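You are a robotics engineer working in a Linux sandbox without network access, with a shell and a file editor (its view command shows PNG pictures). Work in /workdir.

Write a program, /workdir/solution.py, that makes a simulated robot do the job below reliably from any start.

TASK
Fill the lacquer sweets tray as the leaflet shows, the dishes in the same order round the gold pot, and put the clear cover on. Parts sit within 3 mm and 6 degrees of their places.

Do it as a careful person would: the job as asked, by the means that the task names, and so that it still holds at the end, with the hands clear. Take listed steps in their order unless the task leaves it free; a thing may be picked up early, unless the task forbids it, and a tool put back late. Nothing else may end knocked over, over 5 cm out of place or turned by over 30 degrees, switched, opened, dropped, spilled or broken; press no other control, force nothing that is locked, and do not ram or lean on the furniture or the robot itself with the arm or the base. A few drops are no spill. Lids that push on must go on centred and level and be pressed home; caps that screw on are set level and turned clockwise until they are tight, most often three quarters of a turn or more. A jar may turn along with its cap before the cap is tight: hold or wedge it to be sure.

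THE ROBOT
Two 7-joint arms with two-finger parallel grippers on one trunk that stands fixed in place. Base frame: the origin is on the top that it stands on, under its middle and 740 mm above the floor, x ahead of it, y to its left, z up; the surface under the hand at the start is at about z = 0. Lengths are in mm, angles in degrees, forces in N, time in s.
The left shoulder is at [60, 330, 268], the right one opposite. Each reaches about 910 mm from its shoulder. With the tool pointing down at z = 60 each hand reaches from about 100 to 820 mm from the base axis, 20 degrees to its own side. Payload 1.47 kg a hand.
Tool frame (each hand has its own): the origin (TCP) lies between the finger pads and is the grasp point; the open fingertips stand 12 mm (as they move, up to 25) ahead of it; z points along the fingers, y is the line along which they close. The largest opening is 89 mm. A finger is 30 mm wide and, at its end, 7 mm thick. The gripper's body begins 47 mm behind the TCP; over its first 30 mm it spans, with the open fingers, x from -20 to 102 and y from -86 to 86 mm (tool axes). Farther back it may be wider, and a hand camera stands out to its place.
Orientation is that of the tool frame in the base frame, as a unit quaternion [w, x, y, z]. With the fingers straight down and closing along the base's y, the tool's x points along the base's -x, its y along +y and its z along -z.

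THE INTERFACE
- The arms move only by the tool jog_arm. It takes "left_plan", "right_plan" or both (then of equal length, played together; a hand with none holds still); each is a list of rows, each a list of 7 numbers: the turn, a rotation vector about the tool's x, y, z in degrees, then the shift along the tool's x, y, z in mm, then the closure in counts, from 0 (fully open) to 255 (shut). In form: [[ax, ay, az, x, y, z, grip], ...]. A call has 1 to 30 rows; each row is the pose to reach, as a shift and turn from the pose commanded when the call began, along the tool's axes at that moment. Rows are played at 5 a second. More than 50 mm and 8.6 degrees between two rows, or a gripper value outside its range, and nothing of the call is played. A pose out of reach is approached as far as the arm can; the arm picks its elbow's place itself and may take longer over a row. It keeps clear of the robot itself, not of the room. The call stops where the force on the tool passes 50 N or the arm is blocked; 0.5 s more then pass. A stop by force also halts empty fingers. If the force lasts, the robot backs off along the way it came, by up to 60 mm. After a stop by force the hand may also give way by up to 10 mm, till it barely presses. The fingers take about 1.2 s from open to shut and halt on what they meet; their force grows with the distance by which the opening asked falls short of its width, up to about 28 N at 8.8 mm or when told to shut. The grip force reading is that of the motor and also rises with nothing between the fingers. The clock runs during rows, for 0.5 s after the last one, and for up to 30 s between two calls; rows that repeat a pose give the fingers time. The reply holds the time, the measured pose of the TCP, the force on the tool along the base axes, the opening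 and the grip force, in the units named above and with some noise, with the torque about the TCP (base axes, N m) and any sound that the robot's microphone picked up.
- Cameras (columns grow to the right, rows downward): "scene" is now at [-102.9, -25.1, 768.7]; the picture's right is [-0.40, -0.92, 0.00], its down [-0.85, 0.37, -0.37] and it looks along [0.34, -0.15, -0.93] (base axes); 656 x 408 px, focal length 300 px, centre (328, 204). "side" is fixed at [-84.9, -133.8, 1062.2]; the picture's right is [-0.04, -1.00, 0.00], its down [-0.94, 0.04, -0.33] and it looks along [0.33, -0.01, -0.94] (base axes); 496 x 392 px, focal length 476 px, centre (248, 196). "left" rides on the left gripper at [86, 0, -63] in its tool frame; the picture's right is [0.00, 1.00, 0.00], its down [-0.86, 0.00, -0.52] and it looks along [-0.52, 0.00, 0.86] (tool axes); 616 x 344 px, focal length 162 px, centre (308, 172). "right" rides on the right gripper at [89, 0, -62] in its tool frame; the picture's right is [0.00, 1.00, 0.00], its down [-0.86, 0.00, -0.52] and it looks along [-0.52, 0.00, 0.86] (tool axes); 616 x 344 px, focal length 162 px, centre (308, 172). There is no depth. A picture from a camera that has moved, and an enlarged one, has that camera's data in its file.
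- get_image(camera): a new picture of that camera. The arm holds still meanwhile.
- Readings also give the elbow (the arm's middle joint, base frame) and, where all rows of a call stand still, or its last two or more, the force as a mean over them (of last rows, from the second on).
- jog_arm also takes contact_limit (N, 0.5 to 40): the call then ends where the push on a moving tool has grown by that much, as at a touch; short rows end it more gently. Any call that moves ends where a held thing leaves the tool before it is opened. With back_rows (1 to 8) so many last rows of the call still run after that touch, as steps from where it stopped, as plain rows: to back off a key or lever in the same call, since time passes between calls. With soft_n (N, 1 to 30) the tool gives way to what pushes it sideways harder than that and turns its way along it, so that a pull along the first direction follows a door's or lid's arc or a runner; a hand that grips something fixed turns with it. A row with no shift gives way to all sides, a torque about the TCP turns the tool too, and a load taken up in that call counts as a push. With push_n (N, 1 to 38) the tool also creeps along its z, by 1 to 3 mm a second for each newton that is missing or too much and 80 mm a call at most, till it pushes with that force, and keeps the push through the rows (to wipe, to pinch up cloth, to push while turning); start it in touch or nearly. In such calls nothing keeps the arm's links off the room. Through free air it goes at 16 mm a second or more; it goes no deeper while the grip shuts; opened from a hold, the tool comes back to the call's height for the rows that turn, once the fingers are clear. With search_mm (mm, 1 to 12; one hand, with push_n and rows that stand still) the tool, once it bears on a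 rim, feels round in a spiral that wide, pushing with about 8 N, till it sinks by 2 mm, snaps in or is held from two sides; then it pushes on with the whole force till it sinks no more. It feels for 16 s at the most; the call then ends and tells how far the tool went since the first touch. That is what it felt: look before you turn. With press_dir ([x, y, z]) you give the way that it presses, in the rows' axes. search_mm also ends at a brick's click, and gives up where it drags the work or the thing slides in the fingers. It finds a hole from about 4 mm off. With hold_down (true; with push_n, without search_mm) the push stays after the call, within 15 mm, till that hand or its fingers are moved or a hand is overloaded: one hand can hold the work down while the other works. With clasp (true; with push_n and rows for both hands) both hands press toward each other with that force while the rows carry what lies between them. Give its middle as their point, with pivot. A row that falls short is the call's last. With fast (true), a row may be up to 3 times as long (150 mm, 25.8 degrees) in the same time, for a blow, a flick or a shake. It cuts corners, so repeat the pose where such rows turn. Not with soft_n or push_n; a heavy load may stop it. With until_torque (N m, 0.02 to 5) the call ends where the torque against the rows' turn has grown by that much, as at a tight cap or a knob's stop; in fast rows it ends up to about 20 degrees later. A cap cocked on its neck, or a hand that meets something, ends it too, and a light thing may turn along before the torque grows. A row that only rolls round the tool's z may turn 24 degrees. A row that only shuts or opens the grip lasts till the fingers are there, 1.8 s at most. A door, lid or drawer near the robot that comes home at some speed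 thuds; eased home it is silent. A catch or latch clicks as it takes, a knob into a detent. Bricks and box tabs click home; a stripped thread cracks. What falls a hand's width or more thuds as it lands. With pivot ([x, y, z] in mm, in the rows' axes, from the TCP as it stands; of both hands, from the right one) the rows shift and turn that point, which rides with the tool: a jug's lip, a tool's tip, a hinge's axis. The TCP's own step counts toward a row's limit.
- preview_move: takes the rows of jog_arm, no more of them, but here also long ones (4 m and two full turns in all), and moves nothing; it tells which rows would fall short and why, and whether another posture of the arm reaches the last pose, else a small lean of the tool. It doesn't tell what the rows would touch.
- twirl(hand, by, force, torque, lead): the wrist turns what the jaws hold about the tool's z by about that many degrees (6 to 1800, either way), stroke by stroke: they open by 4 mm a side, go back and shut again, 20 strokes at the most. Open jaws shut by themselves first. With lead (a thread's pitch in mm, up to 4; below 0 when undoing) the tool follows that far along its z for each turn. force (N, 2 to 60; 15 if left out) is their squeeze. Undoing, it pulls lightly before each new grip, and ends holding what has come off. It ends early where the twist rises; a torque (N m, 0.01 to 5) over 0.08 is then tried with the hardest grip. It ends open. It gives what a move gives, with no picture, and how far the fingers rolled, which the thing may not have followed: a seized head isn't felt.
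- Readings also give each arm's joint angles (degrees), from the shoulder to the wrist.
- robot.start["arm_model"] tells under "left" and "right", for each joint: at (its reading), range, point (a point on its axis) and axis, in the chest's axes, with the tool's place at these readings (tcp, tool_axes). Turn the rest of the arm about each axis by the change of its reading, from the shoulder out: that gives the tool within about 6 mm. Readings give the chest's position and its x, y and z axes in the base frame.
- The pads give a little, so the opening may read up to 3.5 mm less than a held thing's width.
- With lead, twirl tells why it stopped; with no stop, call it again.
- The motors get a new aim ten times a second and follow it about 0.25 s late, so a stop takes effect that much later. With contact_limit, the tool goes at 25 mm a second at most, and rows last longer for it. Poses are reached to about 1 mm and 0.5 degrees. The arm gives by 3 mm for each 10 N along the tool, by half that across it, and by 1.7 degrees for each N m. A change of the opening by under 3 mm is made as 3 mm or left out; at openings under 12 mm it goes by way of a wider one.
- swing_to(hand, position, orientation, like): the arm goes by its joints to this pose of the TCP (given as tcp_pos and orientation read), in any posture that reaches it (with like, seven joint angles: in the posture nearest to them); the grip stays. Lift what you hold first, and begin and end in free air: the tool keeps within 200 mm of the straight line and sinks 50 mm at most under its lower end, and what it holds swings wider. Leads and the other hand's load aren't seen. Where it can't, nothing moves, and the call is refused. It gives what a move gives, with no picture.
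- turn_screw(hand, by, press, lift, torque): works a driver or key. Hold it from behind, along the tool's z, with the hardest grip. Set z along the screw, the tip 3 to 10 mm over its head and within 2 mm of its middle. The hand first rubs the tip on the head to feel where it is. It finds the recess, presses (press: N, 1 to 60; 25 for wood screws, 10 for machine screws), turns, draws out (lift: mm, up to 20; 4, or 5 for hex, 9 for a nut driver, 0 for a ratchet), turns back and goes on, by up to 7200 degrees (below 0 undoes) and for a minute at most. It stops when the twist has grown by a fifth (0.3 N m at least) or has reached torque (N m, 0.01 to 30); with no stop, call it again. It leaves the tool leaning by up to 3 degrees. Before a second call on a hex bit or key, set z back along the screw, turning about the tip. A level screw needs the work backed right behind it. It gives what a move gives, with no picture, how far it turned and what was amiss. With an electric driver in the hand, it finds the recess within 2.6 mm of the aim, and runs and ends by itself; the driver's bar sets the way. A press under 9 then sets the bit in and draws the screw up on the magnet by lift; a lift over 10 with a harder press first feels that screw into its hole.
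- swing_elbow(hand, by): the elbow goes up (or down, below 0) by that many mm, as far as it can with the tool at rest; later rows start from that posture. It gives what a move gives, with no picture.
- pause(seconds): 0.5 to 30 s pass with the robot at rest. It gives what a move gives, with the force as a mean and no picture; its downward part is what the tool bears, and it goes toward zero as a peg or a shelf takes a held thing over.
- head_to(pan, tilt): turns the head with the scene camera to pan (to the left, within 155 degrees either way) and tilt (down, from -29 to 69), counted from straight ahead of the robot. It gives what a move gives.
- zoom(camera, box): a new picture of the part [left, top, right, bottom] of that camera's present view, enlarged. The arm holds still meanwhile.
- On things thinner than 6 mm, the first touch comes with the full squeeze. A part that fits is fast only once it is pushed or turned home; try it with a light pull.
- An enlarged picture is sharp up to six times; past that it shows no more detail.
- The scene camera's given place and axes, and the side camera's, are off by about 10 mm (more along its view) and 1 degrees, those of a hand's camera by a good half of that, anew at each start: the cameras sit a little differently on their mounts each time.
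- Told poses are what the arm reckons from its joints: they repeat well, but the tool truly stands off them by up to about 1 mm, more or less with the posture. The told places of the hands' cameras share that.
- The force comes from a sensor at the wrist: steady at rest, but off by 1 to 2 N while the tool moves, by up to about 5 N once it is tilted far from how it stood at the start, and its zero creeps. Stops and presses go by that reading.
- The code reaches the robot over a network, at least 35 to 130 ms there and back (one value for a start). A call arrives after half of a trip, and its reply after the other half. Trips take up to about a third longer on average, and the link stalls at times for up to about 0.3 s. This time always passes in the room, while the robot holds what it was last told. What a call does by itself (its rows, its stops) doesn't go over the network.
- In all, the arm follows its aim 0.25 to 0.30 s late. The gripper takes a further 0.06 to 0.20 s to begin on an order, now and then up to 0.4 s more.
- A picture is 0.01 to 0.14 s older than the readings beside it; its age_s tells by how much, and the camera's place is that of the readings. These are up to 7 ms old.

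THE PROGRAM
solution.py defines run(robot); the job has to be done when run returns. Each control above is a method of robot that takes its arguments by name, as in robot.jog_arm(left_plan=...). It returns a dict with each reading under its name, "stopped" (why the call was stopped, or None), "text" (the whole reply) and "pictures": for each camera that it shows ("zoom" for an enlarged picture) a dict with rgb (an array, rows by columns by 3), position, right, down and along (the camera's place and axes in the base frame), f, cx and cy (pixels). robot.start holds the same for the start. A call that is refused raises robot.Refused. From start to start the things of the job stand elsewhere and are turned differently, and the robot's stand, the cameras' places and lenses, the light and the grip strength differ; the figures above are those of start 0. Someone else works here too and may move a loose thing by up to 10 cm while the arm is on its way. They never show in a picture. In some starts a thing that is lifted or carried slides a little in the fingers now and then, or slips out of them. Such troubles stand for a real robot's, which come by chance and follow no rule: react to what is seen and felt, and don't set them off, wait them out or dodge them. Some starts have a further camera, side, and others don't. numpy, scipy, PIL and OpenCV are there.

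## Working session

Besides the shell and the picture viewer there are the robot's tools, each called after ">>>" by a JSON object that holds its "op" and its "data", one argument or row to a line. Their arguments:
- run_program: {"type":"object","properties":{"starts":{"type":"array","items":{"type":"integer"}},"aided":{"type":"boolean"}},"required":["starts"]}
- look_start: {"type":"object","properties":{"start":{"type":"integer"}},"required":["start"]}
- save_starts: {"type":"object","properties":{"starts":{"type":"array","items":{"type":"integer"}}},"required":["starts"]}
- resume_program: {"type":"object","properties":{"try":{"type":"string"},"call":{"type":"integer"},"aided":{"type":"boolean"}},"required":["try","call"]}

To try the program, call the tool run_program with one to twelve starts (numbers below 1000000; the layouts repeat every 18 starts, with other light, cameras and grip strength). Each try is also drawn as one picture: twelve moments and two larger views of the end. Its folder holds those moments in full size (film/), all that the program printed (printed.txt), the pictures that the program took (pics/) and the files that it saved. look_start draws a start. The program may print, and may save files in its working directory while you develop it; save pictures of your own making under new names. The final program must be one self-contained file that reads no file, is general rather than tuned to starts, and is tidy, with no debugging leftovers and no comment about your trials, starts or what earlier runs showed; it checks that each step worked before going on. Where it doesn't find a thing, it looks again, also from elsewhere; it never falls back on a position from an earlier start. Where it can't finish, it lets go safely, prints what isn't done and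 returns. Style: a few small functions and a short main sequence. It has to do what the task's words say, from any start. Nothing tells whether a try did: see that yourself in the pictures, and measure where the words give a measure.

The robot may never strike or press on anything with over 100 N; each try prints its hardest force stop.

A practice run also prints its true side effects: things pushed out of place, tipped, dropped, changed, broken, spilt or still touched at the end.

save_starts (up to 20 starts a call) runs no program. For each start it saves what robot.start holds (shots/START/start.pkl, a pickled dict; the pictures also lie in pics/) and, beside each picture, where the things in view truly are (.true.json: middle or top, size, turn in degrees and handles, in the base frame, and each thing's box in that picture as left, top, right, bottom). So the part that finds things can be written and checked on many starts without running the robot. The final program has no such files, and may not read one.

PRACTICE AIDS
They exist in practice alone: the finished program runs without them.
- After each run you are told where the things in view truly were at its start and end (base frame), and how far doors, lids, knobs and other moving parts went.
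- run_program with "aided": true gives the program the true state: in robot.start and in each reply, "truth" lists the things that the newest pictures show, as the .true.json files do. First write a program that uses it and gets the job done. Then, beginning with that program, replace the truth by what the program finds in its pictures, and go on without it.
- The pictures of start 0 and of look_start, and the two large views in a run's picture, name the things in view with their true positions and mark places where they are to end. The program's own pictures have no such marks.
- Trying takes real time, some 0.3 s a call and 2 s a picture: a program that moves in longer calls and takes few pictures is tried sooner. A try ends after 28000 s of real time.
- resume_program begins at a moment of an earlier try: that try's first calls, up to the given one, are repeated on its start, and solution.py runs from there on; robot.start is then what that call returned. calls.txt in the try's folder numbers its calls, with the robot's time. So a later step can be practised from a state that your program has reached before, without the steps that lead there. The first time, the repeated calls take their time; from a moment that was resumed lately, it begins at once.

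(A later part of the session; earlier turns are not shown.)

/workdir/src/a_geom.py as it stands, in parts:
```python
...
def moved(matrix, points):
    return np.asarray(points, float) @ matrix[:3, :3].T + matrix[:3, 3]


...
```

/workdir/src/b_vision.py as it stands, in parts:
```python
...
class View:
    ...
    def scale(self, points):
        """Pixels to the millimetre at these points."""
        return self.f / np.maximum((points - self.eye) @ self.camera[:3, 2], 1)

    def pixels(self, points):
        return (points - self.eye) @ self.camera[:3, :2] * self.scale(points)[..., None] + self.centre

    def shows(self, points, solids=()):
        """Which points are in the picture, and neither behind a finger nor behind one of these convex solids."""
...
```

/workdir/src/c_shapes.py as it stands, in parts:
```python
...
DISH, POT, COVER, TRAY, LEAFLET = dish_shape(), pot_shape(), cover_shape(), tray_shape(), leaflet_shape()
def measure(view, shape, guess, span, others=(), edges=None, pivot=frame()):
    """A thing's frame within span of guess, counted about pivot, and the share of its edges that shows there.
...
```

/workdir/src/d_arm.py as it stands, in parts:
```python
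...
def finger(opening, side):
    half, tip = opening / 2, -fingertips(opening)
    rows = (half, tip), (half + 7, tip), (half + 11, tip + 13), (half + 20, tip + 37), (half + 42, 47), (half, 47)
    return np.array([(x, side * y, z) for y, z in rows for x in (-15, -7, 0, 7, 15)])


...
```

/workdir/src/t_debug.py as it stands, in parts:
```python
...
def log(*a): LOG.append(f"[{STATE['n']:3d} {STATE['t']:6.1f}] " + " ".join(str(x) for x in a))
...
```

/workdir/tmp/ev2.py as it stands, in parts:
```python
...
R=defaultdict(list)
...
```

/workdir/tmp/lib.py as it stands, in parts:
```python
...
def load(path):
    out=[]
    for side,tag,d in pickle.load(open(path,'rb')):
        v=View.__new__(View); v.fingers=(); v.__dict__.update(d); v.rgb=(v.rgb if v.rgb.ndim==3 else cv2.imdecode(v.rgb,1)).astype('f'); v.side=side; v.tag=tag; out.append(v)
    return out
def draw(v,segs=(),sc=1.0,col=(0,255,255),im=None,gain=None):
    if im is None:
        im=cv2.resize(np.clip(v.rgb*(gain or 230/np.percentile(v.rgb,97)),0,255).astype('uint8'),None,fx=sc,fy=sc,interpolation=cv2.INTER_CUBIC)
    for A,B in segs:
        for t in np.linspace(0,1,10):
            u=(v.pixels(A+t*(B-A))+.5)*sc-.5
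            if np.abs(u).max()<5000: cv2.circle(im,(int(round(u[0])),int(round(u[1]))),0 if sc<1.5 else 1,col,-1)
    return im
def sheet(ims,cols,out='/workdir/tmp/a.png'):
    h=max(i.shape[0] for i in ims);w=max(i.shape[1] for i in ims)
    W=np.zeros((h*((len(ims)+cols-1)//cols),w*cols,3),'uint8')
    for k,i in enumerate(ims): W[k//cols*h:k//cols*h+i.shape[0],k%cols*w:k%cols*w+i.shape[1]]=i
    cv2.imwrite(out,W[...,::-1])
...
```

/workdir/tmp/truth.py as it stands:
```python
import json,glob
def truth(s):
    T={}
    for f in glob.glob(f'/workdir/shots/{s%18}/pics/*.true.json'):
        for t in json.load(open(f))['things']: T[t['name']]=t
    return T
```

```bash
cd /workdir && cat src/e_job.py src/t_debug.py
```

```text
# ---------------------------------------------------------------- the table

class Table:
    """What stands where, and the ways of the two arms between it."""

    def __init__(self, robot):
        self.left, self.right = Arm(robot, "left"), Arm(robot, "right")
        self.arm = self.left
        self.tray, self.leaflet = Thing("tray", TRAY, LACQUER), Thing("leaflet", LEAFLET)
        self.parts = [Thing(f"{colour} dish", DISH, tints, frame(yaw=-45 * slot) @ frame(SLOT_RADIUS, 0, FLOOR))
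                      for slot, (colour, tints) in enumerate(DISHES.items())]
        self.parts += [Thing("pot", POT, GOLD, frame(z=FLOOR)), Thing("cover", COVER, GOLD, frame(z=LEDGE))]
        self.centre = np.array([LANE, 0])  # of the work: the tray's middle, once that is known

    def things(self, but=None):
        return [thing for thing in (self.tray, self.leaflet, *self.parts) if thing is not but and thing.frame is not None]

    def solids(self, but=None):
        return [moved(thing.frame, thing.shape.body) for thing in self.things(but)]

    def room(self, points, but=None):
        """How far these points keep clear of the things and of the table's top."""
        return min(points[..., 2].min() - 4, *[thing.gap(points) for thing in self.things(but)])

    def set_tray(self, place):
        self.tray.frame, self.centre = place, place[:2, 3]
        for part in self.parts:
            if part.seated:
                part.frame = place @ part.seat

    def in_lane(self, spot):
        """The nearest spot in the lane between the arms' bases and the leaflet, where the hand may turn."""
        return np.r_[np.clip(spot[0], LANE, max(LANE, self.centre[0])), spot[1:]]

    def route(self, start, goal):
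        first, last = self.in_lane(start), self.in_lane(goal)
        lane = np.linspace(first, last, 2 + int(norm(last[:2] - first[:2]) // 250))
        for pose in lane:
            pose[3] = np.clip(pose[3], self.arm.bearing(pose) - TWIST, self.arm.bearing(pose) + TWIST)
        return [*lane, np.array(goal, float)]

    def travel(self, goal):
        start = raised(self.arm.pose, max(0, 120 - self.arm.pose[2]))
        self.arm.go(start, *self.route(start, goal))

    def rest(self, x, y, z, yaw):
        """Go there with the hand upright and the elbow high."""
        self.travel([x, y, z, yaw, 0, 0])
        self.arm.raise_elbow()

    def park(self):
        if self.arm is self.left:
            self.rest(320, 620, HIGH, 50)
        else:
            self.rest(320, self.centre[1] - 400, HIGH, 0)

    def use(self, arm):
        """Work on with this arm; the other one keeps out of its way."""
        if arm is not self.arm:
            self.park()
            self.arm = arm

    def circle(self, centre, radius, heights):
        """Views of a spot from four sides."""
        arm, views = self.arm, []
        way = self.in_lane(centre) - arm.shoulder
        spot = arm.shoulder + way * min(1, 610 / norm(way))
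        bearing = arm.bearing(spot)
        for twist, aside, height in zip((-135, -45, 45, 135), (50, -30, -50, 30), heights):
            self.travel([*(spot + aside * heading(bearing + 90)), height, bearing + twist, 0, 0])
            views.append(arm.look(centre, radius))
        return views


# ---------------------------------------------------------------- finding things

def find_tray(table):
    for x, y in (330, -150), (450, -200), (450, 100), (300, 100):
        table.rest(x, y, HIGH, 0)
        view = table.arm.look([x, y], 280)
        for score, place in detect(view, TRAY.sketch, [x, y], 300, range(0, 45, 5), 6):
            if score > TRAY.least and table.tray.mismatch(view, place) < 0.9:
                return table.set_tray(place)
    raise Trouble("the tray is not to be seen")


def fit_mount(views, tray):
    """How the camera sits on the hand and where the tray is, if these views of the empty tray agree."""
    def errors(guess):
        place, misses = tray @ frame(*guess[6:8], 0, guess[8]), [guess[:6] * [.04, .04, .04, .3, .3, .3]]
        for view, seen in sightings:
            view.set_mount(guess[:6])
            misses.append(((view.pixels(moved(place, seen.points)) - seen.pixels) * seen.normals).sum(1))
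        return np.concatenate(misses)

    guess = np.zeros(9)
    for span in (18, 18, 9, 5, 0, 0), (2, 2, 2, 1, 0, 0):
        place = tray @ frame(*guess[6:8], 0, guess[8])
        sightings = [(view, match(view, bare_tray_edges(view, place), place, span)) for view in views]
        if min(seen.share for view, seen in sightings) < 0.4:
            return None
        guess = least_squares(errors, guess, loss="cauchy", f_scale=0.4).x
    return (guess[:6], tray @ frame(*guess[6:8], 0, guess[8])) if np.median(np.abs(errors(guess))) < 0.5 else None


def calibrate(table, arm):
    """Find the tray, and learn from it how this hand's camera sits."""
    table.use(arm)
    for _ in range(3):
        find_tray(table)
        fit = fit_mount(table.circle(table.centre, 135, (250, 140, 250, 140)), table.tray.frame)
        if fit:
            arm.mount = fit[0]
            return table.set_tray(fit[1])
    raise Trouble("the views of the tray do not agree")


def find_leaflet(table):
    table.use(table.left)
    x, y = table.centre
    for aside, yaw in (100, -90), (150, -150), (250, -90):
        table.rest(300, y + aside, HIGH, yaw)
        view = table.left.look([x + 250, y], 260, 265)
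        for score, place in detect(view, LEAFLET.sketch, [x + 200, y], 200, range(-12, 13, 3), 6):
            if score > LEAFLET.least:
                table.leaflet.frame = place
                return
    raise Trouble("the leaflet is not to be seen")


def recognise(table, view, shape, place):
    """The part of that shape whose colours show at this place, if any."""
    part = min((part for part in table.parts if part.shape is shape), key=lambda part: part.mismatch(view, place))
    return part if part.mismatch(view, place) < 0.7 else None


def scan(table, view, centre):
    """Note the loose parts that stand upright on the table in this view, and give them."""
    found = []
    for shape in DISH, POT, COVER:
        for score, rough in detect(view, shape.sketch, centre, 270, range(0, shape.period, 9))[:16]:
            if score > shape.least and min(table.tray.gap(rough[:3, 3]), table.leaflet.gap(rough[:3, 3])) > 10:
                place, share = measure(view, shape, rough, (4, 4, 0, 7, 0, 0))
                part = recognise(table, view, shape, place)
                if share > 0.7 and part and not part.seated and part not in found:
                    part.frame = place
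                    found.append(part)
    return found


def search(table, wanted):
    """Look from one vantage after another till these parts are found."""
    y = table.centre[1]
    vantages = [(300, min(y + 330, 200), 0), (520, y + 330, 0), (330, y - 300, 0), (280, y + 520, 0),
                (600, y + 420, -60), (480, y - 330, 0), (280, y + 60, 0), (280, y - 380, 60)]
    for *spot, yaw in vantages:
        table.use(table.left if spot[1] > y else table.right)
        table.arm.opening = OPEN
        table.rest(*spot, HIGH, yaw)
        centre = spot - 90 * heading(yaw)
        found = scan(table, table.arm.look(centre, 230), centre)
        wanted = [part for part in wanted if part not in found]
        if not wanted:
            return
    raise Trouble("not to be seen: " + ", ".join(part.name for part in wanted))


def see_tray(table, view):
    """Measure the tray anew, by its own edges and those of the dishes in it. Tells whether it was there."""
    dishes = [moved(part.seat, DISH.edges) for part in table.parts if part.seated and part.shape is DISH]
    edges = np.concatenate([bare_tray_edges(view, table.tray.frame), *dishes])
    place, share = measure(view, TRAY, table.tray.frame, (6, 6, 0, 4, 0, 0), table.solids(table.tray), edges)
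    if share > 0.55:
        table.set_tray(place)
    return share > 0.55


def follow_tray(table):
    """Find a tray that has been moved, from high above its old place."""
    arm, yaw = table.arm, pose_of(table.tray.frame)[3]
    table.travel([*arm.pose[:2], 250, *arm.pose[3:]])
    rims = [moved(part.seat, DISH.sketch[::2]) for part in table.parts if part.seated and part.shape is DISH]
    found = detect(arm.look(table.centre, 240), np.concatenate([TRAY.sketch, *rims]), table.centre, 130,
                   yaw + np.arange(-21, 22, 3))
    if not found or found[0][0] < 0.2:
        raise Trouble("the tray is not to be seen")
    table.set_tray(found[0][1])


def in_seat(table, view, part):
    """Tells, and notes, whether the part shows in its seat."""
    seat = table.tray.frame @ part.seat
    place, share = measure(view, part.shape, seat, (1.5, 1.5, 0, 2, 0, 0), table.solids(part), part.shape.crown)
    if share > 0.7 and near(place, seat, 2.5, 4):
        part.frame, part.seat, part.seated = place, inv(table.tray.frame) @ place, True
    return part.seated


def find_fallen(table, views, part, centre):
    """Tells, and notes, whether the part lies near centre in these views, whichever way up."""
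    return False


def find_again(table, part):
    """Look for a part round the hand: in its seat, standing or fallen; then all over the table."""
    centre, table.arm.opening = table.arm.pose[:2], OPEN
    views = table.circle(centre, 190, [230] * 4)
    if not (any(in_seat(table, view, part) or part in scan(table, view, centre) for view in views)
            or find_fallen(table, views, part, centre)):
        search(table, [part])


# ---------------------------------------------------------------- planning

def turned(thing, place):
    """The frames in which a thing looks as it does in this one."""
    return [place @ frame(yaw=yaw) for yaw in range(0, 360, thing.shape.period)]


def hand_cost(table, arm, part, place, grasp):
    """How awkward and how cramped it is for a hand to hold the part at that place."""
    hand = place @ grasp.frame
    strain = arm.strain(hand)
    if strain == np.inf:
        return strain
    points = moved(hand, hand_points(grasp.opening))
    room, leaflet = table.room(points, but=part), table.leaflet.gap(points)
    if room < 1 or leaflet < 3:
        return np.inf
    return strain + 100 / room + 1000 / leaflet + 0.1 * norm(moved(hand, [100, 0, 0])[:2] - table.centre)


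def transfer_cost(table, part, start, tray):
    """The least cost at which one arm takes a part from start to its seat by an upright grasp."""
    return min(hand_cost(table, arm, part, start, grasp)
               + min(arm.strain(place @ grasp.frame) for place in turned(part, tray @ part.seat))
               for arm in (table.left, table.right) for grasp in part.shape.grasps
               if grasp.cost == 0 and tilt(grasp.frame) < 1)


def choose_first_slot(table):
    """The tray's eight slots are alike: begin with the one that makes the dishes easiest to carry."""
    def cost(tray):
        return sum(min(500, transfer_cost(table, part, part.frame, tray)) for part in table.parts[:8])

    table.set_tray(min(turned(table.tray, table.tray.frame), key=cost))


def clear_route(table, start, goal, opening):
    """The route between two poses, if the hand passes the leaflet on it."""
    waypoints = [start, *table.route(start, goal)]
    poses = np.concatenate([np.linspace(*leg, 8) for leg in zip(waypoints, waypoints[1:])])
    points = np.array([moved(frame(*pose), hand_points(opening)) for pose in poses])
    return waypoints[1:] if table.leaflet.gap(points) > 3 else None


def feasible(table, part, grasp, goal):
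    """Whether the working arm can fetch the part with this grasp and take it to the goal."""
    arm = table.arm
    take, put = arm.wound(part.frame @ grasp.frame), arm.wound(goal @ grasp.frame)
    there = clear_route(table, arm.pose, raised(take), grasp.opening)
    on = clear_route(table, raised(take), raised(put), grasp.opening)
    return there and on and arm.reaches([*there, take, raised(take), *on, put])


def plan(table, part, goals):
    """The best grasp and goal, of these with their costs, that an arm can manage; that arm is put to work."""
    options = {table.left: [], table.right: []}
    for arm, (number, grasp) in product(options, enumerate(part.shape.grasps)):
        cost = hand_cost(table, arm, part, part.frame, grasp) + grasp.cost
        cost += 40 * (arm is not table.arm) + 100 * part.failures[arm, number]
        if cost < np.inf:
            ends = [(cost + extra + hand_cost(table, arm, part, goal, grasp), number, goal) for extra, goal in goals]
            options[arm] += sorted((end for end in ends if end[0] < np.inf), key=lambda end: end[0])[:3]
    for arm in sorted(filter(options.get, options), key=lambda arm: min(option[0] for option in options[arm])):
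        table.use(arm)
        spot = table.in_lane(part.frame[:2, 3])
        spot[1] = arm.sign * max(arm.sign * spot[1], -100)
        table.rest(*spot, 200, arm.bearing(spot))
        for _, number, goal in sorted(options[arm], key=lambda option: option[0])[:30]:
            if feasible(table, part, part.shape.grasps[number], goal):
                return number, goal
    return None, None


def free_places(table, part):
    """Free places on the table, with their costs, from which a part can be taken to its seat."""
    x, y = table.centre
    table.use(table.left)
    table.rest(330, y + 150, HIGH, 0)
    view = table.arm.look([300, y + 150], 260)
    clutter = norm(edge_directions(view, 1.5), axis=2)
    disc = np.concatenate([octagon(share * part.shape.corners[:, :2].max(), 1) for share in (0.3, 0.7, 1.1, 1.4)])
    places = []
    for spot in product(range(150, 520, 25), np.arange(y - 100, y + 400, 25)):
        points = disc + [*spot, 0]
        room, edginess = min(thing.gap(points) for thing in table.things(part)), view.sample(points, clutter).mean()
        if room > 5 and edginess < 0.1 and view.shows(points).all():
            places += [(1000 / room + 1000 * edginess + transfer_cost(table, part, place, table.tray.frame), place)
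                       for place in (frame(*spot, 0, yaw) for yaw in range(0, part.shape.period, 60))]
    return sorted((place for place in places if place[0] < np.inf), key=lambda place: place[0])[:60]


def resting_goals(table, part):
    """Ways to set a part down: upright, on an edge from which it falls upright, or from its head onto a side."""
    places = free_places(table, part)
    angles = [angle for angle in (35, 110) if angle < tilt(part.frame) - 20]
    for (cost, place), angle, side in product(places[:], angles, (0, 112.5, 180, 247.5)):
        goal = place @ frame(yaw=side, pitch=angle) @ frame(yaw=-side)
        goal[2, 3] -= moved(goal, part.shape.corners)[:, 2].min()
        places.append((cost + 5 * angle, goal))
    return places


# ---------------------------------------------------------------- handling parts

def look_closely(arm, part):
    return arm.look(part.frame[:2, 3], part.shape.corners[:, 0].max() + 35, part.frame[2, 3] + 55)


def approach(table, part, grasp):
    """Go over the part for a close look. Tells whether it stands where the plan has it."""
    arm, expected = table.arm, part.frame
    arm.opening = grasp.opening
    table.travel(raised(arm.wound(expected @ grasp.frame)))
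    view, level = look_closely(arm, part), tilt(expected) < 0.1
    span = (9, 9, 0, 8, 0, 0) if level else (4, 4, 4, 4, 4, 4)
    place, share = measure(view, part.shape, expected, span, table.solids(part))
    if share < 0.6 or (level and recognise(table, view, part.shape, place) is not part):
        raise Trouble("it is not where it was")
    part.frame = place
    return near(expected, place, 7, 8)


def in_hand(table, view, part, hold):
    """The hand's frame in that of the held part, measured anew."""
    hand = table.arm.frame
    part.frame, share = measure(view, part.shape, hand @ inv(hold), (7, 1.5, 7, 2, 8, 0.7), table.solids(part), pivot=hold)
    if share < 0.55:
        raise Trouble("it has slid in the fingers")
    return inv(part.frame) @ hand


def pick(table, part, grasp, take):
    """Grip the part and lift it. Gives the hand's frame in that of the part."""
    arm = table.arm
    arm.go(backed(take, 45))
    if arm.feel_down(take) > 3:
        raise Trouble("the fingers met something")
    arm.grip(grasp.width - 10)
    if abs(arm.width - grasp.width + 1) > 4:
        raise Trouble("it is not between the fingers")
    hold = in_hand(table, look_closely(arm, part), part, grasp.frame)
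    arm.go(raised(take))
    return hold


def release(arm, grasp):
    arm.grip(max(grasp.opening, min(OPEN, arm.width + 10)))
    clear = backed(arm.pose, 40)
    arm.go(clear, raised(clear, 45))


def put_back(table, grasp, take):
    """Set what is still held down where it was taken, and draw the hand away."""
    arm = table.arm
    if arm.opening < grasp.width - 5 < arm.width and not near(arm.frame, frame(*take), 10, 10):
        arm.go(raised(arm.pose, max(0, take[2] + LIFT - arm.pose[2])))
        table.travel(raised(take))
        arm.feel_down(raised(take, -2))
    release(arm, grasp)


def line_up(table, part, hold, turn):
    """Bring the held part over its seat, by sight of both. Gives the hand's pose at the seat, and the hold."""
    arm = table.arm
    for _ in range(5):
        view = arm.look(table.centre, 135, 100)
        hold = in_hand(table, view, part, hold)
        there = see_tray(table, view)
        if not there:
            follow_tray(table)
        put = arm.wound(table.tray.frame @ part.seat @ turn @ hold, arm.twist())
        if not there:
            table.travel(raised(put))
        elif near(arm.frame, frame(*raised(put, 48)), 2.5, 2):
            return put, hold
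        else:
            arm.go(raised(put, 48))
    raise Trouble("it does not line up with its seat")


def seat(table, part, grasp, hold, goal):
    arm, turn = table.arm, inv(table.tray.frame @ part.seat) @ goal
    table.travel(raised(arm.wound(goal @ grasp.frame), LIFT - FLOOR))
    for _ in range(3):
        put, hold = line_up(table, part, hold, turn)
        arm.go(raised(put, 42))
        if arm.feel_down(raised(put, -1.5)) < 4:
            return
        arm.go(raised(put, LIFT - FLOOR))
    raise Trouble("it does not go into its seat")


def set_down(table, part, grasp, hold, goal):
    arm = table.arm
    put = arm.wound(goal @ grasp.frame)
    table.travel(raised(put))
    arm.go(raised(put, 45))
    arm.feel_down(raised(put, -3))


def carry(table, part, grasp, goal, deliver):
    """Pick the part up, deliver it to the goal and let it go."""
    take = table.arm.wound(part.frame @ grasp.frame, table.arm.twist())
    try:
        deliver(table, part, grasp, pick(table, part, grasp, take), goal)
    except Trouble:
        put_back(table, grasp, take)
        raise
    release(table.arm, grasp)
    part.frame = goal


def move(table, part):
    """Take a part to its seat or, where no arm can, to a place from which one can."""
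    deliver = seat
    number, goal = plan(table, part, [(0, place) for place in turned(part, table.tray.frame @ part.seat)])
    if goal is None:
        deliver = set_down
        number, goal = plan(table, part, resting_goals(table, part))
    if goal is None:
        raise Trouble("no arm can take it")
    if approach(table, part, part.shape.grasps[number]):
        part.failures[table.arm, number] += 1
        carry(table, part, part.shape.grasps[number], goal, deliver)
        if deliver is set_down:
            part.failures.clear()
            return find_again(table, part)
        view = table.arm.look(table.centre, 135, 60)
        if not (see_tray(table, view) and in_seat(table, view, part)):
            raise Trouble("it does not show in its seat")


def put_in(table, part):
    for _ in range(10):
        try:
            move(table, part)
        except Trouble as trouble:
            print(f"The {part.name}: {trouble}. Looking for it again.")
            find_again(table, part)
        if part.seated:
            return
    raise Trouble(f"the {part.name} does not get into the tray")


def run(robot):
    table = Table(robot)
    try:
        for arm in table.left, table.right:
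            arm.go(raised(arm.pose, HIGH - arm.pose[2]))
        calibrate(table, table.right)
        calibrate(table, table.left)
        find_leaflet(table)
        search(table, table.parts)
        choose_first_slot(table)
        for part in table.parts:
            put_in(table, part)
    except Trouble as trouble:
        print(f"Not in place: {', '.join(part.name for part in table.parts if not part.seated)} ({trouble})")
    with suppress(Trouble):
        table.arm.grip(OPEN)
        table.park()


# ======== debugging tail (not part of the final program)
import pickle, time, traceback
np.set_printoptions(precision=1, suppress=True, linewidth=200, legacy="1.25")
LOG, VIEWS, STATE = [], [], {"t": 0, "n": 0, "truth": {}}
def log(*a): LOG.append(f"[{STATE['n']:3d} {STATE['t']:6.1f}] " + " ".join(str(x) for x in a))
class Spy:
    def __init__(self, robot): self._r = robot; self.start = robot.start; self.Refused = robot.Refused
    def __getattr__(self, name):
        fn = getattr(self._r, name)
        def call(**k):
            STATE["n"] += 1
            try: r = fn(**k)
            except self.Refused as e: log("REFUSED", name, e); raise
            STATE["t"] = r.get("time_s", STATE["t"])
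            for t in r.get("truth", []) or []: STATE["truth"][t["name"]] = t
            side = k.get("hand") or ("left" if "left_plan" in k else "right")
            if name == "preview_move": log("preview", side, r["text"][:260].replace("\n", " "))
            elif name != "zoom":
                log(name, side, len(k.get(side + "_plan", [])), "tcp", r[side + "_tcp_pos"], "w", r[side + "_grip_width"], "F", r[side + "_wrist_force"], "elb", r[side + "_elbow"], "J", np.round(r[side + "_joint angles"]).astype(int).tolist(), r["stopped"] or "", *[l for l in r["text"].split("\n") if "sound" in l.lower() or "heard" in l.lower() or "out of reach" in l])
            return r
        return call
_look = Arm.look
def look(self, *a):
    v = _look(self, *a); d = dict(v.__dict__); d["rgb"] = cv2.imencode(".jpg", v.rgb.astype("uint8"), [cv2.IMWRITE_JPEG_QUALITY, 97, cv2.IMWRITE_JPEG_SAMPLING_FACTOR, 0x111111])[1]; d["hand"] = self.frame; d["n"] = STATE["n"]
    d["tray"] = STATE["table"].tray.frame; d["parts"] = [(p.name, p.frame, p.seat, p.seated) for p in STATE["table"].parts]
    VIEWS.append((self.side, STATE.get("step"), d)); v.k = len(VIEWS) - 1; log("look", v.k); return v
Arm.look = look
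_match = match
def match(view, edges, guess, span):
    m = _match(view, edges, guess, span)
    if STATE.get("step") not in ("scan", "find_fallen"): log("   match", STATE.get("step"), len(edges), "share", round(m.share, 2), "at", pose_of(m.frame), "shift", pose_of(inv(guess) @ m.frame))
    return m
_detect = detect
def detect(view, edges, *a):
    out = _detect(view, edges, *a)
    name = [n for n in ("DISH", "POT", "COVER", "TRAY", "LEAFLET") if globals()[n].sketch is edges]
    log("   detect", name, [(round(float(s), 2), *pose_of(f)[[0, 1, 3]].round().astype(int).tolist()) for s, f in out[:10 if name == ["DISH"] else 3]])
    return out
def traced(name):
    fn = globals()[name]
    def call(*a, **k):
        before = STATE.get("step"); STATE["step"] = name
        names = [x.name for x in a if isinstance(x, Thing)]
        if name not in ("see_tray", "in_hand", "scan", "in_seat", "move"): log(">>", name, *names)
        try: out = fn(*a, **k)
        except Trouble as e: log("TROUBLE in", name, e); raise
        finally: STATE["step"] = before
        if name == "scan": log("   found", [(p.name, pose_of(p.frame)[[0, 1, 3]]) for p in out])
        if name == "plan" and out[1] is not None: log("   plan", a[0].arm.side, out[0], "tilts", round(tilt(a[1].frame @ a[1].shape.grasps[out[0]].frame)), round(tilt(out[1] @ a[1].shape.grasps[out[0]].frame)), "from", pose_of(a[1].frame), "to", pose_of(out[1]))
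        if name == "fit_mount" and out: log("   mount", out[0], pose_of(out[1]))
        if name == "in_hand": log("   hold", pose_of(out))
        if name == "in_seat" and out: log("   SEAT", a[2].name, pose_of(a[2].seat), "r", round(norm(a[2].seat[:2, 3]), 1))
        if name == "find_fallen": log("   FALLEN", out, a[2].name, pose_of(a[2].frame), "tilt", round(tilt(a[2].frame)))
        return out
    globals()[name] = call
for _n in "find_tray calibrate fit_mount find_leaflet search scan see_tray follow_tray plan free_places approach put_back pick in_hand line_up seat set_down in_seat find_again find_fallen move".split(): traced(_n)
_init = Table.__init__
def init(self, robot): STATE["table"] = self; _init(self, robot)
Table.__init__ = init
_run = run
def run(robot):
    t0 = time.process_time()
    try: _run(Spy(robot))
    except Exception: log(traceback.format_exc()); print(traceback.format_exc()[-600:])
    print("sim", STATE["t"], "calls", STATE["n"], "cpu", round(time.process_time() - t0), "relays", sum(">> set_down" in l for l in LOG))
    open("log.txt", "w").write("\n".join(LOG)); pickle.dump(VIEWS, open("log.pkl", "wb"))
```

```bash
cd /workdir && ls tmp runs shots 2>/dev/null | head -120; cat tmp/lib.py tmp/show.py tmp/lg.sh tmp/ev1.py tmp/ev2.py; nproc
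```

```text
runs:
003_start0
004_start0
005_start0
006_start0
007_start5
008_start0
009_start17
009_start6
010_start0
011_start0
012_start1
012_start2
012_start3
012_start4
012_start5
012_start6
013_start1
014_start3
015_start3

shots:
0
1
10
11
12
13
14
15
16
17
2
3
4
5
6
7
8
9

tmp:
a.png
b.png
ev1.py
ev2.py
ev3.py
gaps.py
head.py
leafs.py
lg.sh
lib.py
log5.pkl
log7.pkl
m1.py
m2.py
m3.py
m4.py
meas.py
mont.py
ortho.py
potfit.py
scenes0.png
scenes1.png
scenes2.png
show.py
summ.py
t1.py
t2.py
t3.py
t4.py
t5.py
t6.py
t7.py
t8.py
truth.py
x1.npy
y3.npy
import pickle,sys,time,json,glob
import numpy as np, cv2
exec(''.join(open(f'/workdir/src/{n}.py').read() for n in ('a_geom','b_vision','c_shapes','d_arm','e_job')))
from truth import truth
np.set_printoptions(legacy="1.25")
def load(path):
    out=[]
    for side,tag,d in pickle.load(open(path,'rb')):
        v=View.__new__(View); v.fingers=(); v.__dict__.update(d); v.rgb=(v.rgb if v.rgb.ndim==3 else cv2.imdecode(v.rgb,1)).astype('f'); v.side=side; v.tag=tag; out.append(v)
    return out
def draw(v,segs=(),sc=1.0,col=(0,255,255),im=None,gain=None):
    if im is None:
        im=cv2.resize(np.clip(v.rgb*(gain or 230/np.percentile(v.rgb,97)),0,255).astype('uint8'),None,fx=sc,fy=sc,interpolation=cv2.INTER_CUBIC)
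    for A,B in segs:
        for t in np.linspace(0,1,10):
            u=(v.pixels(A+t*(B-A))+.5)*sc-.5
            if np.abs(u).max()<5000: cv2.circle(im,(int(round(u[0])),int(round(u[1]))),0 if sc<1.5 else 1,col,-1)
    return im
def sheet(ims,cols,out='/workdir/tmp/a.png'):
    h=max(i.shape[0] for i in ims);w=max(i.shape[1] for i in ims)
    W=np.zeros((h*((len(ims)+cols-1)//cols),w*cols,3),'uint8')
    for k,i in enumerate(ims): W[k//cols*h:k//cols*h+i.shape[0],k%cols*w:k%cols*w+i.shape[1]]=i
    cv2.imwrite(out,W[...,::-1])
np.set_printoptions(precision=2,suppress=True,linewidth=170)
import sys
from lib import *
V=load(f'/workdir/runs/{sys.argv[1]}/log.pkl')
ims=[]
for k in sys.argv[2:]:
    v=V[int(k)]; im=draw(v,sc=640/max(v.rgb.shape[:2])); cv2.putText(im,f'{k} {v.tag}',(5,20),0,.6,(255,255,0),1); ims.append(im)
sheet(ims,2)
# usage: lg.sh run from to  (call numbers)
awk -v a=$2 -v b=$3 '{n=substr($0,2,3)+0; if(n>=a&&n<=b) print}' /workdir/runs/$1/log.txt | sed -e 's/ elb \[[^]]*\]//' -e 's/jog_arm //' -e 's/  */ /g' -e 's/left hand would fall short: //' -e 's/the force on the tool changed by as much.*/touch/' | cut -c1-${4:-170}
from lib import *
import re
class T(Table):
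    def __init__(s,v):
        s.tray,s.leaflet=Thing('tray',TRAY,LACQUER),Thing('leaflet',LEAFLET); s.tray.frame=v.tray
        s.parts=[Thing(f"{c} dish",DISH,t,frame(yaw=-45*k)@frame(72,0,6)) for k,(c,t) in enumerate(DISHES.items())]+[Thing("pot",POT,GOLD,frame(z=6)),Thing("cover",COVER,GOLD,frame(z=16))]
        for p,(n,f,seat,sd) in zip(s.parts,v.parts):
            if sd: p.frame,p.seated=f,True
        s.part=[p for p in s.parts if not p.seated][0]
for s in (1,3,4,5,6):
    V=load(f'/workdir/runs/012_start{s}/log.pkl'); out=[]; seats=[]; trays=[]
    for k,v in enumerate(V):
        if v.tag not in('pick','line_up','check_seat'): continue
        t=T(v); p=t.part; W={id(DISH):54,id(POT):21,id(COVER):24}[id(p.shape)]
        if v.tag=='pick':
            f=[q[1] for q in v.parts if q[0]==p.name][0]; hold=inv(f)@v.hand; h0=hold
            if abs(wrap(pose_of(hold)[3],90))>10 and p.shape is DISH: W=70
            out.append(f'\n {p.name[:6]:6}')
        v.fingers=[moved(v.hand,finger(W+2+(12 if v.tag=='check_seat' else 0),sd)) for sd in(1,-1)]
        if v.tag=='check_seat':
            p.frame=None
            st=t.tray.frame@p.seat
            a=measure(v,p.shape,st,(1.5,1.5,0,2,0,0),t.solids(p),p.shape.crown)
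            bad=[measure(v,p.shape,st@frame(*d),(1.5,1.5,0,2,0,0),t.solids(p),p.shape.crown)[1] for d in((0,0,-8),(5,0,0),(0,6,0),(0,0,-5,0,10,0))]
            seats.append(f'{a[1]:.2f}/{norm((inv(st)@a[0])[:3,3]):.1f}({max(bad):.2f})'); continue
        place,share=measure(v,p.shape,v.hand@inv(hold),(7,1.5,7,2,8,.7),t.solids(p),pivot=hold)
        hold=inv(place)@v.hand; d=pose_of(inv(h0)@hold); p.frame=place
        out.append(f'{share:.2f}[{d[0]:.1f} {d[2]:.1f} {d[4]:.0f}]')
        if v.tag=='line_up':
            dishes=[moved(q.seat,DISH.edges) for q in t.parts if q.seated and q.shape is DISH]
            trays.append(measure(v,TRAY,v.tray,(6,6,0,4,0,0),t.solids(t.tray),np.concatenate([bare_tray_edges(v,v.tray),*dishes]))[1])
    print(s,*out); print(' seats',*seats); print(' tray share',round(min(trays),2),round(np.median(trays),2))
from lib import *
from collections import defaultdict
parts=[Thing(f"{c} dish",DISH,t) for c,t in DISHES.items()]+[Thing("pot",POT,GOLD),Thing("cover",COVER,GOLD)]
R=defaultdict(list)
for s in (1,2,3,4,5,6):
    V=load(f'/workdir/runs/012_start{s}/log.pkl'); TT=truth(s)
    first=min(k for k,v in enumerate(V) if v.tag=='approach')
    for k,v in enumerate(V):
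        if v.tag!='search': continue
        if k>first and k%3: continue
        v.fingers=[moved(v.hand,finger(90,sd)) for sd in(1,-1)]
        c=moved(v.hand,[-90,0,0])[:2]; tray=Thing('t',TRAY); tray.frame=v.tray
        for name,shape in ('dish',DISH),('pot',POT),('cover',COVER):
            for score,rough in detect(v,shape.sketch,c,270,range(0,shape.period,9))[:16]:
                if score<shape.least-.05 or tray.gap(rough[:3,3])<10 or (rough[0,3]>v.tray[0,3]+200 and abs(rough[1,3]-v.tray[1,3])<260): continue
                place,share=measure(v,shape,rough,(4,4,0,7,0,0))
                p=min((p for p in parts if p.shape is shape),key=lambda p:p.mismatch(v,place)); mm=p.mismatch(v,place)
                key=p.name.split()[0]
                good=any('middle' in t and key in n and ('dish' in n)==(name=='dish') and norm(np.array(t['middle'][:2])-place[:2,3])<8 for n,t in TT.items())
                if good or (mm<.9 and share>.4): R[name,good].append((round(share,2),round(score,2),round(mm,2),s,k,key,*place[:2,3].round().astype(int)))
for (name,good),L in sorted(R.items()):
    L=sorted(L,reverse=not good); print(name,good,len(L),L[:9], 'worst colour',sorted(x[2] for x in L)[-3:] if good else '')
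2
```

```bash
cd /workdir && cat tmp/truth.py; cd tmp; python3 -c "
from truth import truth
t=truth(2)
for k,v in t.items(): print(k,v)
"; ls ../runs/013_start1 ../runs/014_start3 ../runs/015_start3 ../runs/012_start2
```

```text
import json,glob
def truth(s):
    T={}
    for f in glob.glob(f'/workdir/shots/{s%18}/pics/*.true.json'):
        for t in json.load(open(f))['things']: T[t['name']]=t
    return T
lacquer sweets tray {'name': 'lacquer sweets tray', 'centre': [384.0, -268.0, 13.0], 'size': [218.0, 218.0, 26.0], 'yaw': -91.0, 'tilt': 0, 'foot_top_z': [0.0, 26.0], 'box': [54, 0, 228, 145]}
red date dish {'name': 'red date dish', 'centre': [276.0, 98.0, 18.0], 'size': [54.0, 76.0, 36.0], 'yaw': 39.0, 'tilt': 0, 'foot_top_z': [0.0, 36.0], 'box': [374, 0, 414, 31]}
white melon seed dish {'name': 'white melon seed dish', 'centre': [399.0, 116.0, 18.0], 'size': [54.0, 76.0, 36.0], 'yaw': -66.0, 'tilt': 0, 'foot_top_z': [0.0, 36.0], 'box': [363, 74, 410, 122]}
green pumpkin seed dish {'name': 'green pumpkin seed dish', 'centre': [493.0, 28.0, 18.0], 'size': [54.0, 76.0, 36.0], 'yaw': -179.0, 'tilt': 0, 'foot_top_z': [0.0, 36.0], 'box': [309, 130, 352, 162]}
orange kumquat dish {'name': 'orange kumquat dish', 'centre': [250.0, -30.0, 18.0], 'size': [54.0, 76.0, 36.0], 'yaw': 173.0, 'tilt': 0, 'foot_top_z': [0.0, 36.0]}
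blue lotus seed dish {'name': 'blue lotus seed dish', 'centre': [457.0, -65.0, 18.0], 'size': [54.0, 76.0, 36.0], 'yaw': -3.0, 'tilt': 0, 'foot_top_z': [0.0, 36.0], 'box': [257, 109, 300, 145]}
pink peanut dish {'name': 'pink peanut dish', 'centre': [90.0, -159.0, 18.0], 'size': [54.0, 76.0, 36.0], 'yaw': 20.0, 'tilt': 0, 'foot_top_z': [0.0, 36.0]}
yellow walnut dish {'name': 'yellow walnut dish', 'centre': [140.0, -30.0, 18.0], 'size': [54.0, 76.0, 36.0], 'yaw': 82.0, 'tilt': 0, 'foot_top_z': [0.0, 36.0]}
purple raisin dish {'name': 'purple raisin dish', 'centre': [357.0, -52.0, 18.0], 'size': [54.0, 76.0, 36.0], 'yaw': -92.0, 'tilt': 0, 'foot_top_z': [0.0, 36.0], 'box': [258, 23, 301, 89]}
gold candy pot {'name': 'gold candy pot', 'centre': [535.0, 193.0, 28.0], 'size': [80.0, 80.0, 55.0], 'yaw': 114.0, 'tilt': 0, 'foot_top_z': [0.0, 55.0], 'box': [384, 143, 431, 184]}
clear cover {'name': 'clear cover', 'centre': [312.0, -593.0, 37.0], 'size': [216.0, 216.0, 74.0], 'yaw': -76.0, 'tilt': 0, 'foot_top_z': [0.0, 74.0], 'box': [0, 44, 15, 99]}
leaflet {'name': 'leaflet', 'centre': [611.0, -261.0, 133.0], 'size': [420.0, 193.0, 265.0], 'yaw': -89.0, 'tilt': 0, 'foot_top_z': [0.0, 265.0], 'box': [0, 152, 294, 344]}
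battery candle {'name': 'battery candle', 'centre': [380.0, 235.0, 37.0], 'size': [38.0, 38.0, 73.0], 'yaw': 90.0, 'tilt': 0, 'foot_top_z': [0.0, 73.0], 'box': [444, 63, 501, 94]}
brass thumb nut {'name': 'brass thumb nut', 'centre': [260.0, 255.0, 9.0], 'size': [25.0, 25.0, 18.0], 'yaw': 90.0, 'tilt': 0, 'foot_top_z': [0.0, 19.0]}
../runs/012_start2:
calls.txt
film
film.png
log.pkl
log.txt
pics
printed.txt
solution.py

../runs/013_start1:
calls.txt
film
film.png
printed.txt
solution.py

../runs/014_start3:
calls.txt
film
film.png
printed.txt
solution.py

../runs/015_start3:
calls.txt
film
film.png
printed.txt
solution.py
```

```bash
cd /workdir/tmp && sed -i "s/'middle' in t and/'centre' in t and/; s/t\['middle'\]/t['centre']/" ev2.py && time python3 ev2.py
```

```text
cover True 6 [(0.47, 0.41, 0.12, 6, 12, 'cover', 174, -555), (0.53, 0.41, 0.07, 5, 12, 'cover', 335, -439), (0.55, 0.35, 0.15, 2, 54, 'cover', 312, -593), (0.57, 0.37, 0.18, 4, 12, 'cover', 437, -435), (0.67, 0.46, 0.06, 3, 12, 'cover', 273, -440), (0.86, 0.45, 0.31, 1, 12, 'cover', 358, -559)] worst colour [0.15, 0.18, 0.31]
dish False 21 [(0.59, 0.73, 0.27, 6, 36, 'red', -6, 121), (0.58, 0.62, 0.35, 5, 10, 'purple', 157, 118), (0.58, 0.45, 0.45, 5, 36, 'yellow', 304, 225), (0.52, 0.67, 0.33, 5, 51, 'purple', 157, 117), (0.52, 0.46, 0.42, 5, 48, 'green', 304, 225), (0.51, 0.41, 0.46, 5, 45, 'red', 371, 516), (0.49, 0.42, 0.19, 5, 45, 'pink', 329, 138), (0.48, 0.65, 0.33, 5, 39, 'purple', 158, 117), (0.47, 0.45, 0.53, 1, 10, 'pink', 372, 309)] worst colour 
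dish True 155 [(0.4, 0.75, 0.1, 2, 48, 'red', 273, 97), (0.48, 0.74, 0.1, 2, 11, 'red', 274, 99), (0.51, 0.64, 0.18, 2, 11, 'orange', 250, -30), (0.51, 0.71, 0.31, 2, 48, 'purple', 355, -54), (0.53, 0.72, 0.1, 2, 11, 'purple', 357, -51), (0.53, 0.73, 0.15, 4, 10, 'red', 70, 119), (0.56, 0.67, 0.19, 2, 33, 'pink', 91, -158), (0.56, 0.77, 0.05, 2, 45, 'white', 398, 117), (0.58, 0.67, 0.13, 4, 11, 'purple', 361, 274)] worst colour [0.31, 0.31, 0.32]
pot True 9 [(0.68, 0.52, 0.1, 2, 11, 'pot', 535, 193), (0.68, 0.53, 0.1, 3, 11, 'pot', 517, 212), (0.68, 0.55, 0.09, 2, 48, 'pot', 535, 193), (0.68, 0.6, 0.06, 2, 51, 'pot', 535, 193), (0.69, 0.57, 0.07, 2, 45, 'pot', 534, 193), (0.72, 0.46, 0.16, 4, 11, 'pot', 612, 360), (0.72, 0.53, 0.13, 6, 11, 'pot', 437, 176), (0.73, 0.52, 0.09, 5, 11, 'pot', 511, 415), (0.89, 0.58, 0.12, 1, 11, 'pot', 550, 50)] worst colour [0.12, 0.13, 0.16]
real	0m53.854s
user	1m16.348s
sys	0m0.843s
```

```bash
cd /workdir/tmp && cat >> ev2.py <<'E'
print('true by score',sorted(R['dish',True],key=lambda x:x[1])[:8])
print('false by score',sorted(R['dish',False],key=lambda x:-x[1])[:22])
E
python3 ev2.py | tail -2
```

```text
true by score [(0.88, 0.41, 0.08, 1, 10, 'green', 442, 22), (0.93, 0.43, 0.08, 1, 21, 'green', 442, 22), (0.93, 0.46, 0.06, 5, 10, 'green', 442, 197), (1.0, 0.5, 0.07, 3, 10, 'white', 441, 363), (0.84, 0.61, 0.09, 2, 30, 'white', 398, 117), (0.75, 0.61, 0.1, 2, 39, 'white', 398, 116), (0.73, 0.62, 0.14, 2, 10, 'pink', 90, -159), (0.74, 0.63, 0.1, 2, 21, 'white', 399, 117)]
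false by score [(0.59, 0.73, 0.27, 6, 36, 'red', -6, 121), (0.52, 0.67, 0.33, 5, 51, 'purple', 157, 117), (0.48, 0.65, 0.33, 5, 39, 'purple', 158, 117), (0.58, 0.62, 0.35, 5, 10, 'purple', 157, 118), (0.42, 0.48, 0.57, 5, 45, 'white', 164, 138), (0.52, 0.46, 0.42, 5, 48, 'green', 304, 225), (0.47, 0.45, 0.53, 1, 10, 'pink', 372, 309), (0.44, 0.45, 0.46, 3, 10, 'red', 379, 452), (0.58, 0.45, 0.45, 5, 36, 'yellow', 304, 225), (0.42, 0.44, 0.44, 2, 33, 'pink', 273, 56), (0.42, 0.44, 0.54, 2, 51, 'blue', 788, 196), (0.44, 0.44, 0.45, 3, 10, 'pink', 325, 457), (0.42, 0.44, 0.48, 3, 11, 'pink', 333, 460), (0.4, 0.44, 0.53, 5, 10, 'blue', 385, 452), (0.42, 0.42, 0.51, 4, 11, 'blue', 372, 458), (0.49, 0.42, 0.19, 5, 45, 'pink', 329, 138), (0.46, 0.41, 0.46, 1, 10, 'white', 189, 90), (0.42, 0.41, 0.41, 2, 33, 'purple', 354, -102), (0.44, 0.41, 0.32, 3, 10, 'white', 262, 308), (0.51, 0.41, 0.46, 5, 45, 'red', 371, 516), (0.4, 0.41, 0.57, 6, 57, 'blue', 329, 306)]
```

```bash
cd /workdir/tmp && python3 ev1.py; python3 - <<'E'
from lib import *
V=load('/workdir/runs/012_start1/log.pkl')
print([(k,v.tag) for k,v in enumerate(V)][-22:])
E
```

```text
1 
 orange 1.00[0.4 0.5 -1] 1.00[0.3 0.3 -1] 0.97[0.2 0.3 -1] 0.97[0.3 0.3 -1] 1.00[0.0 0.1 -1] 0.97[0.3 0.4 -1] 1.00[0.2 0.3 -1] 
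 orange 1.00[0.3 0.3 -1] 0.93[0.0 0.2 -1] 0.88[-0.1 0.3 -1] 
 green  1.00[0.4 0.9 -1] 0.90[0.1 0.6 -0] 0.90[0.3 0.7 -1] 
 white  0.97[0.7 0.2 -0] 0.88[0.3 0.1 -0] 0.90[0.4 -0.1 -0] 
 red di 1.00[1.1 1.5 -1] 0.95[0.9 1.7 -1] 0.90[0.0 1.0 -1] 
 purple 0.97[-0.4 0.3 -1] 0.95[-0.0 -0.0 -1] 1.00[-0.4 -0.1 -1] 
 yellow 1.00[0.8 -0.1 -1] 0.90[1.0 -0.4 -0] 0.93[0.4 -1.1 -0] 
 pink d 1.00[-0.0 -0.1 -1] 0.95[0.2 -0.8 -1] 0.95[0.1 -0.1 -1] 
 blue d 1.00[-0.0 -0.1 -1] 0.90[-0.0 -0.1 -1] 0.93[-0.0 -0.7 -1] 
 pot    0.92[-0.7 -1.2 1] 0.81[-4.2 -8.6 -6] 0.85[-3.9 -7.2 -6] 0.83[-4.1 -7.7 -6] 0.83[-4.2 -7.9 -6] 0.85[-2.9 -5.1 -5] 0.75[-4.0 -7.5 -5] 
 pot    0.89[-0.7 0.4 -1] 0.80[-0.5 -0.2 -1] 0.78[-1.0 -0.4 -1] 
 cover  1.00[-1.6 -0.7 -0] 1.00[-1.6 -0.5 -0] 1.00[-1.5 -0.5 -0]
 seats 1.00/0.7(0.94) 1.00/0.5(0.87) 1.00/1.3(0.94) 0.94/1.1(0.91) 0.97/1.4(1.00) 0.97/0.2(0.94) 1.00/1.3(0.94) 1.00/0.6(0.87) 0.79/0.7(0.54) 0.92/0.6(0.71)
 tray share 0.74 0.85
3 
 orange 1.00[0.9 0.7 -0] 0.90[1.1 0.6 -0] 0.97[1.1 0.7 -0] 
 green  0.95[1.0 0.3 -0] 0.93[1.2 0.6 -0] 0.95[1.1 0.6 -0] 
 white  0.97[0.6 0.7 -1] 0.93[0.6 0.6 -0] 0.85[0.7 1.1 -0] 
 red di 0.97[0.9 0.9 -0] 0.95[1.2 0.3 -0] 0.95[0.8 0.9 0] 
 purple 1.00[0.9 0.8 -1] 
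 purple 1.00[0.5 1.1 -1] 0.95[0.4 0.1 0] 0.90[-0.0 1.3 -1] 
 yellow 1.00[0.7 1.0 -0] 0.93[0.5 0.6 -0] 0.93[1.2 2.2 -0] 
 pink d 1.00[0.5 1.1 -1] 0.97[0.6 0.8 -0] 0.95[0.9 0.5 -0] 
 blue d 0.97[0.6 0.6 -0] 0.93[0.3 0.9 -1] 0.93[0.3 0.6 -1] 
 pot    0.84[-1.5 -0.4 -2] 0.89[-2.7 -2.6 -3] 0.84[-2.9 -2.6 -5] 0.86[-3.3 -3.2 -5] 0.89[-4.2 -4.8 -6] 0.91[-4.2 -3.9 -6] 
 cover  0.97[-0.2 -0.2 -0] 0.97[-0.1 -0.6 -0] 1.00[-0.1 -0.2 -0]
 seats 1.00/1.0(0.80) 0.97/1.0(0.90) 1.00/0.9(0.90) 1.00/1.1(0.81) 0.97/1.0(0.84) 1.00/0.8(0.90) 1.00/1.4(0.81) 0.97/1.2(0.84) 0.83/0.5(0.58) 0.92/0.9(0.71)
 tray share 0.78 0.87
4 
 orange 1.00[0.5 0.8 -1] 0.90[0.9 1.0 -0] 0.90[0.9 0.9 -0] 
 green  1.00[0.6 0.8 -1] 0.88[1.0 0.9 -1] 0.90[1.3 1.1 -1] 
 white  0.98[0.7 0.3 0] 
 white  0.97[0.6 0.3 -0] 0.90[1.3 1.2 3] 0.80[1.0 0.9 3] 0.93[1.1 0.8 3] 
 red di 1.00[0.6 1.0 -0] 0.88[-0.0 0.3 -0] 0.90[0.6 1.4 -0] 
 purple 1.00[1.1 0.5 0] 0.90[1.8 0.8 -0] 0.90[1.0 1.0 -0]
 seats 1.00/0.7(0.80) 0.91/1.1(0.91) 1.00/1.0(0.94) 0.94/1.6(0.84) 1.00/0.9(0.87)
 tray share 0.77 0.87
5 
 orange 1.00[0.3 0.4 -0] 0.93[0.5 0.5 -0] 0.90[0.5 0.9 -0] 
 green  1.00[0.7 0.7 -0] 0.93[0.2 0.6 -0] 0.88[0.5 1.0 -0] 
 white  1.00[0.1 0.1 -0] 0.88[0.6 0.4 0] 0.90[0.6 0.0 1]
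 seats 1.00/1.4(0.94) 1.00/1.2(0.84) 0.88/0.8(0.91)
 tray share 0.81 0.83
6 
 orange 0.97[0.6 0.3 -0] 0.90[0.8 0.0 1] 0.88[0.9 0.0 1] 0.88[1.0 0.4 0] 0.85[1.0 0.3 0] 
 orange 1.00[-0.0 0.6 -1] 0.95[0.7 0.8 -1] 0.90[-0.2 0.7 -0] 
 green  1.00[0.8 0.8 -1] 0.93[1.4 1.0 -1] 1.00[1.3 2.1 -1] 
 white  1.00[0.5 0.6 -1] 0.90[0.4 0.2 -1] 0.90[0.4 0.5 -1] 
 red di 1.00[-0.3 0.7 -1] 
 red di 0.97[0.5 0.8 -1] 0.95[0.8 0.8 -1] 0.93[0.8 1.3 -1] 
 purple 1.00[0.3 0.7 -1] 0.90[0.5 0.7 -1] 0.90[0.1 1.0 -1]
 seats 1.00/0.9(0.80) 1.00/1.7(0.90) 0.97/1.1(0.97) 0.97/1.4(0.91) 1.00/1.2(0.87)
 tray share 0.78 0.84
[(59, 'line_up'), (60, 'line_up'), (61, 'check_seat'), (62, 'approach'), (63, 'pick'), (64, 'line_up'), (65, 'line_up'), (66, 'line_up'), (67, 'line_up'), (68, 'line_up'), (69, 'line_up'), (70, 'search'), (71, 'approach'), (72, 'pick'), (73, 'line_up'), (74, 'line_up'), (75, 'check_seat'), (76, 'approach'), (77, 'pick'), (78, 'line_up'), (79, 'line_up'), (80, 'check_seat')]
```

```bash
cd /workdir/tmp && cat > p1.py <<'E'
from lib import *
V=load('/workdir/runs/012_start1/log.pkl')
v=V[63]; f=[q[1] for q in v.parts if q[0]=='pot'][0]; hold=inv(f)@v.hand
ims=[]
for k in (63,64):
    v=V[k]; v.fingers=[moved(v.hand,finger(23,sd)) for sd in(1,-1)]
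    g=v.hand@inv(hold)
    pl,sh=measure(v,POT,g,(7,1.5,7,2,8,.7),pivot=hold)
    E=POT.edges[v.shows(moved(g,POT.edges),[moved(g,POT.body)]).all(1)]
    sc=1.6 if k==63 else 2.2
    im=draw(v,moved(g,E),sc=sc); im=draw(v,moved(pl,E),sc=sc,im=im,col=(255,0,0))
    c=((v.pixels(moved(g,[0,0,20]))+.5)*sc).astype(int); im=im[max(0,c[1]-330):c[1]+330,max(0,c[0]-380):c[0]+380]
    ims.append(im); print(v.rgb.shape,v.scale(g[:3,3]),len(E))
sheet(ims,2)
E
python3 p1.py
```

```text
(344, 616, 3) 1.8841019712627947 49
(344, 616, 3) 1.4968565903460291 49
```

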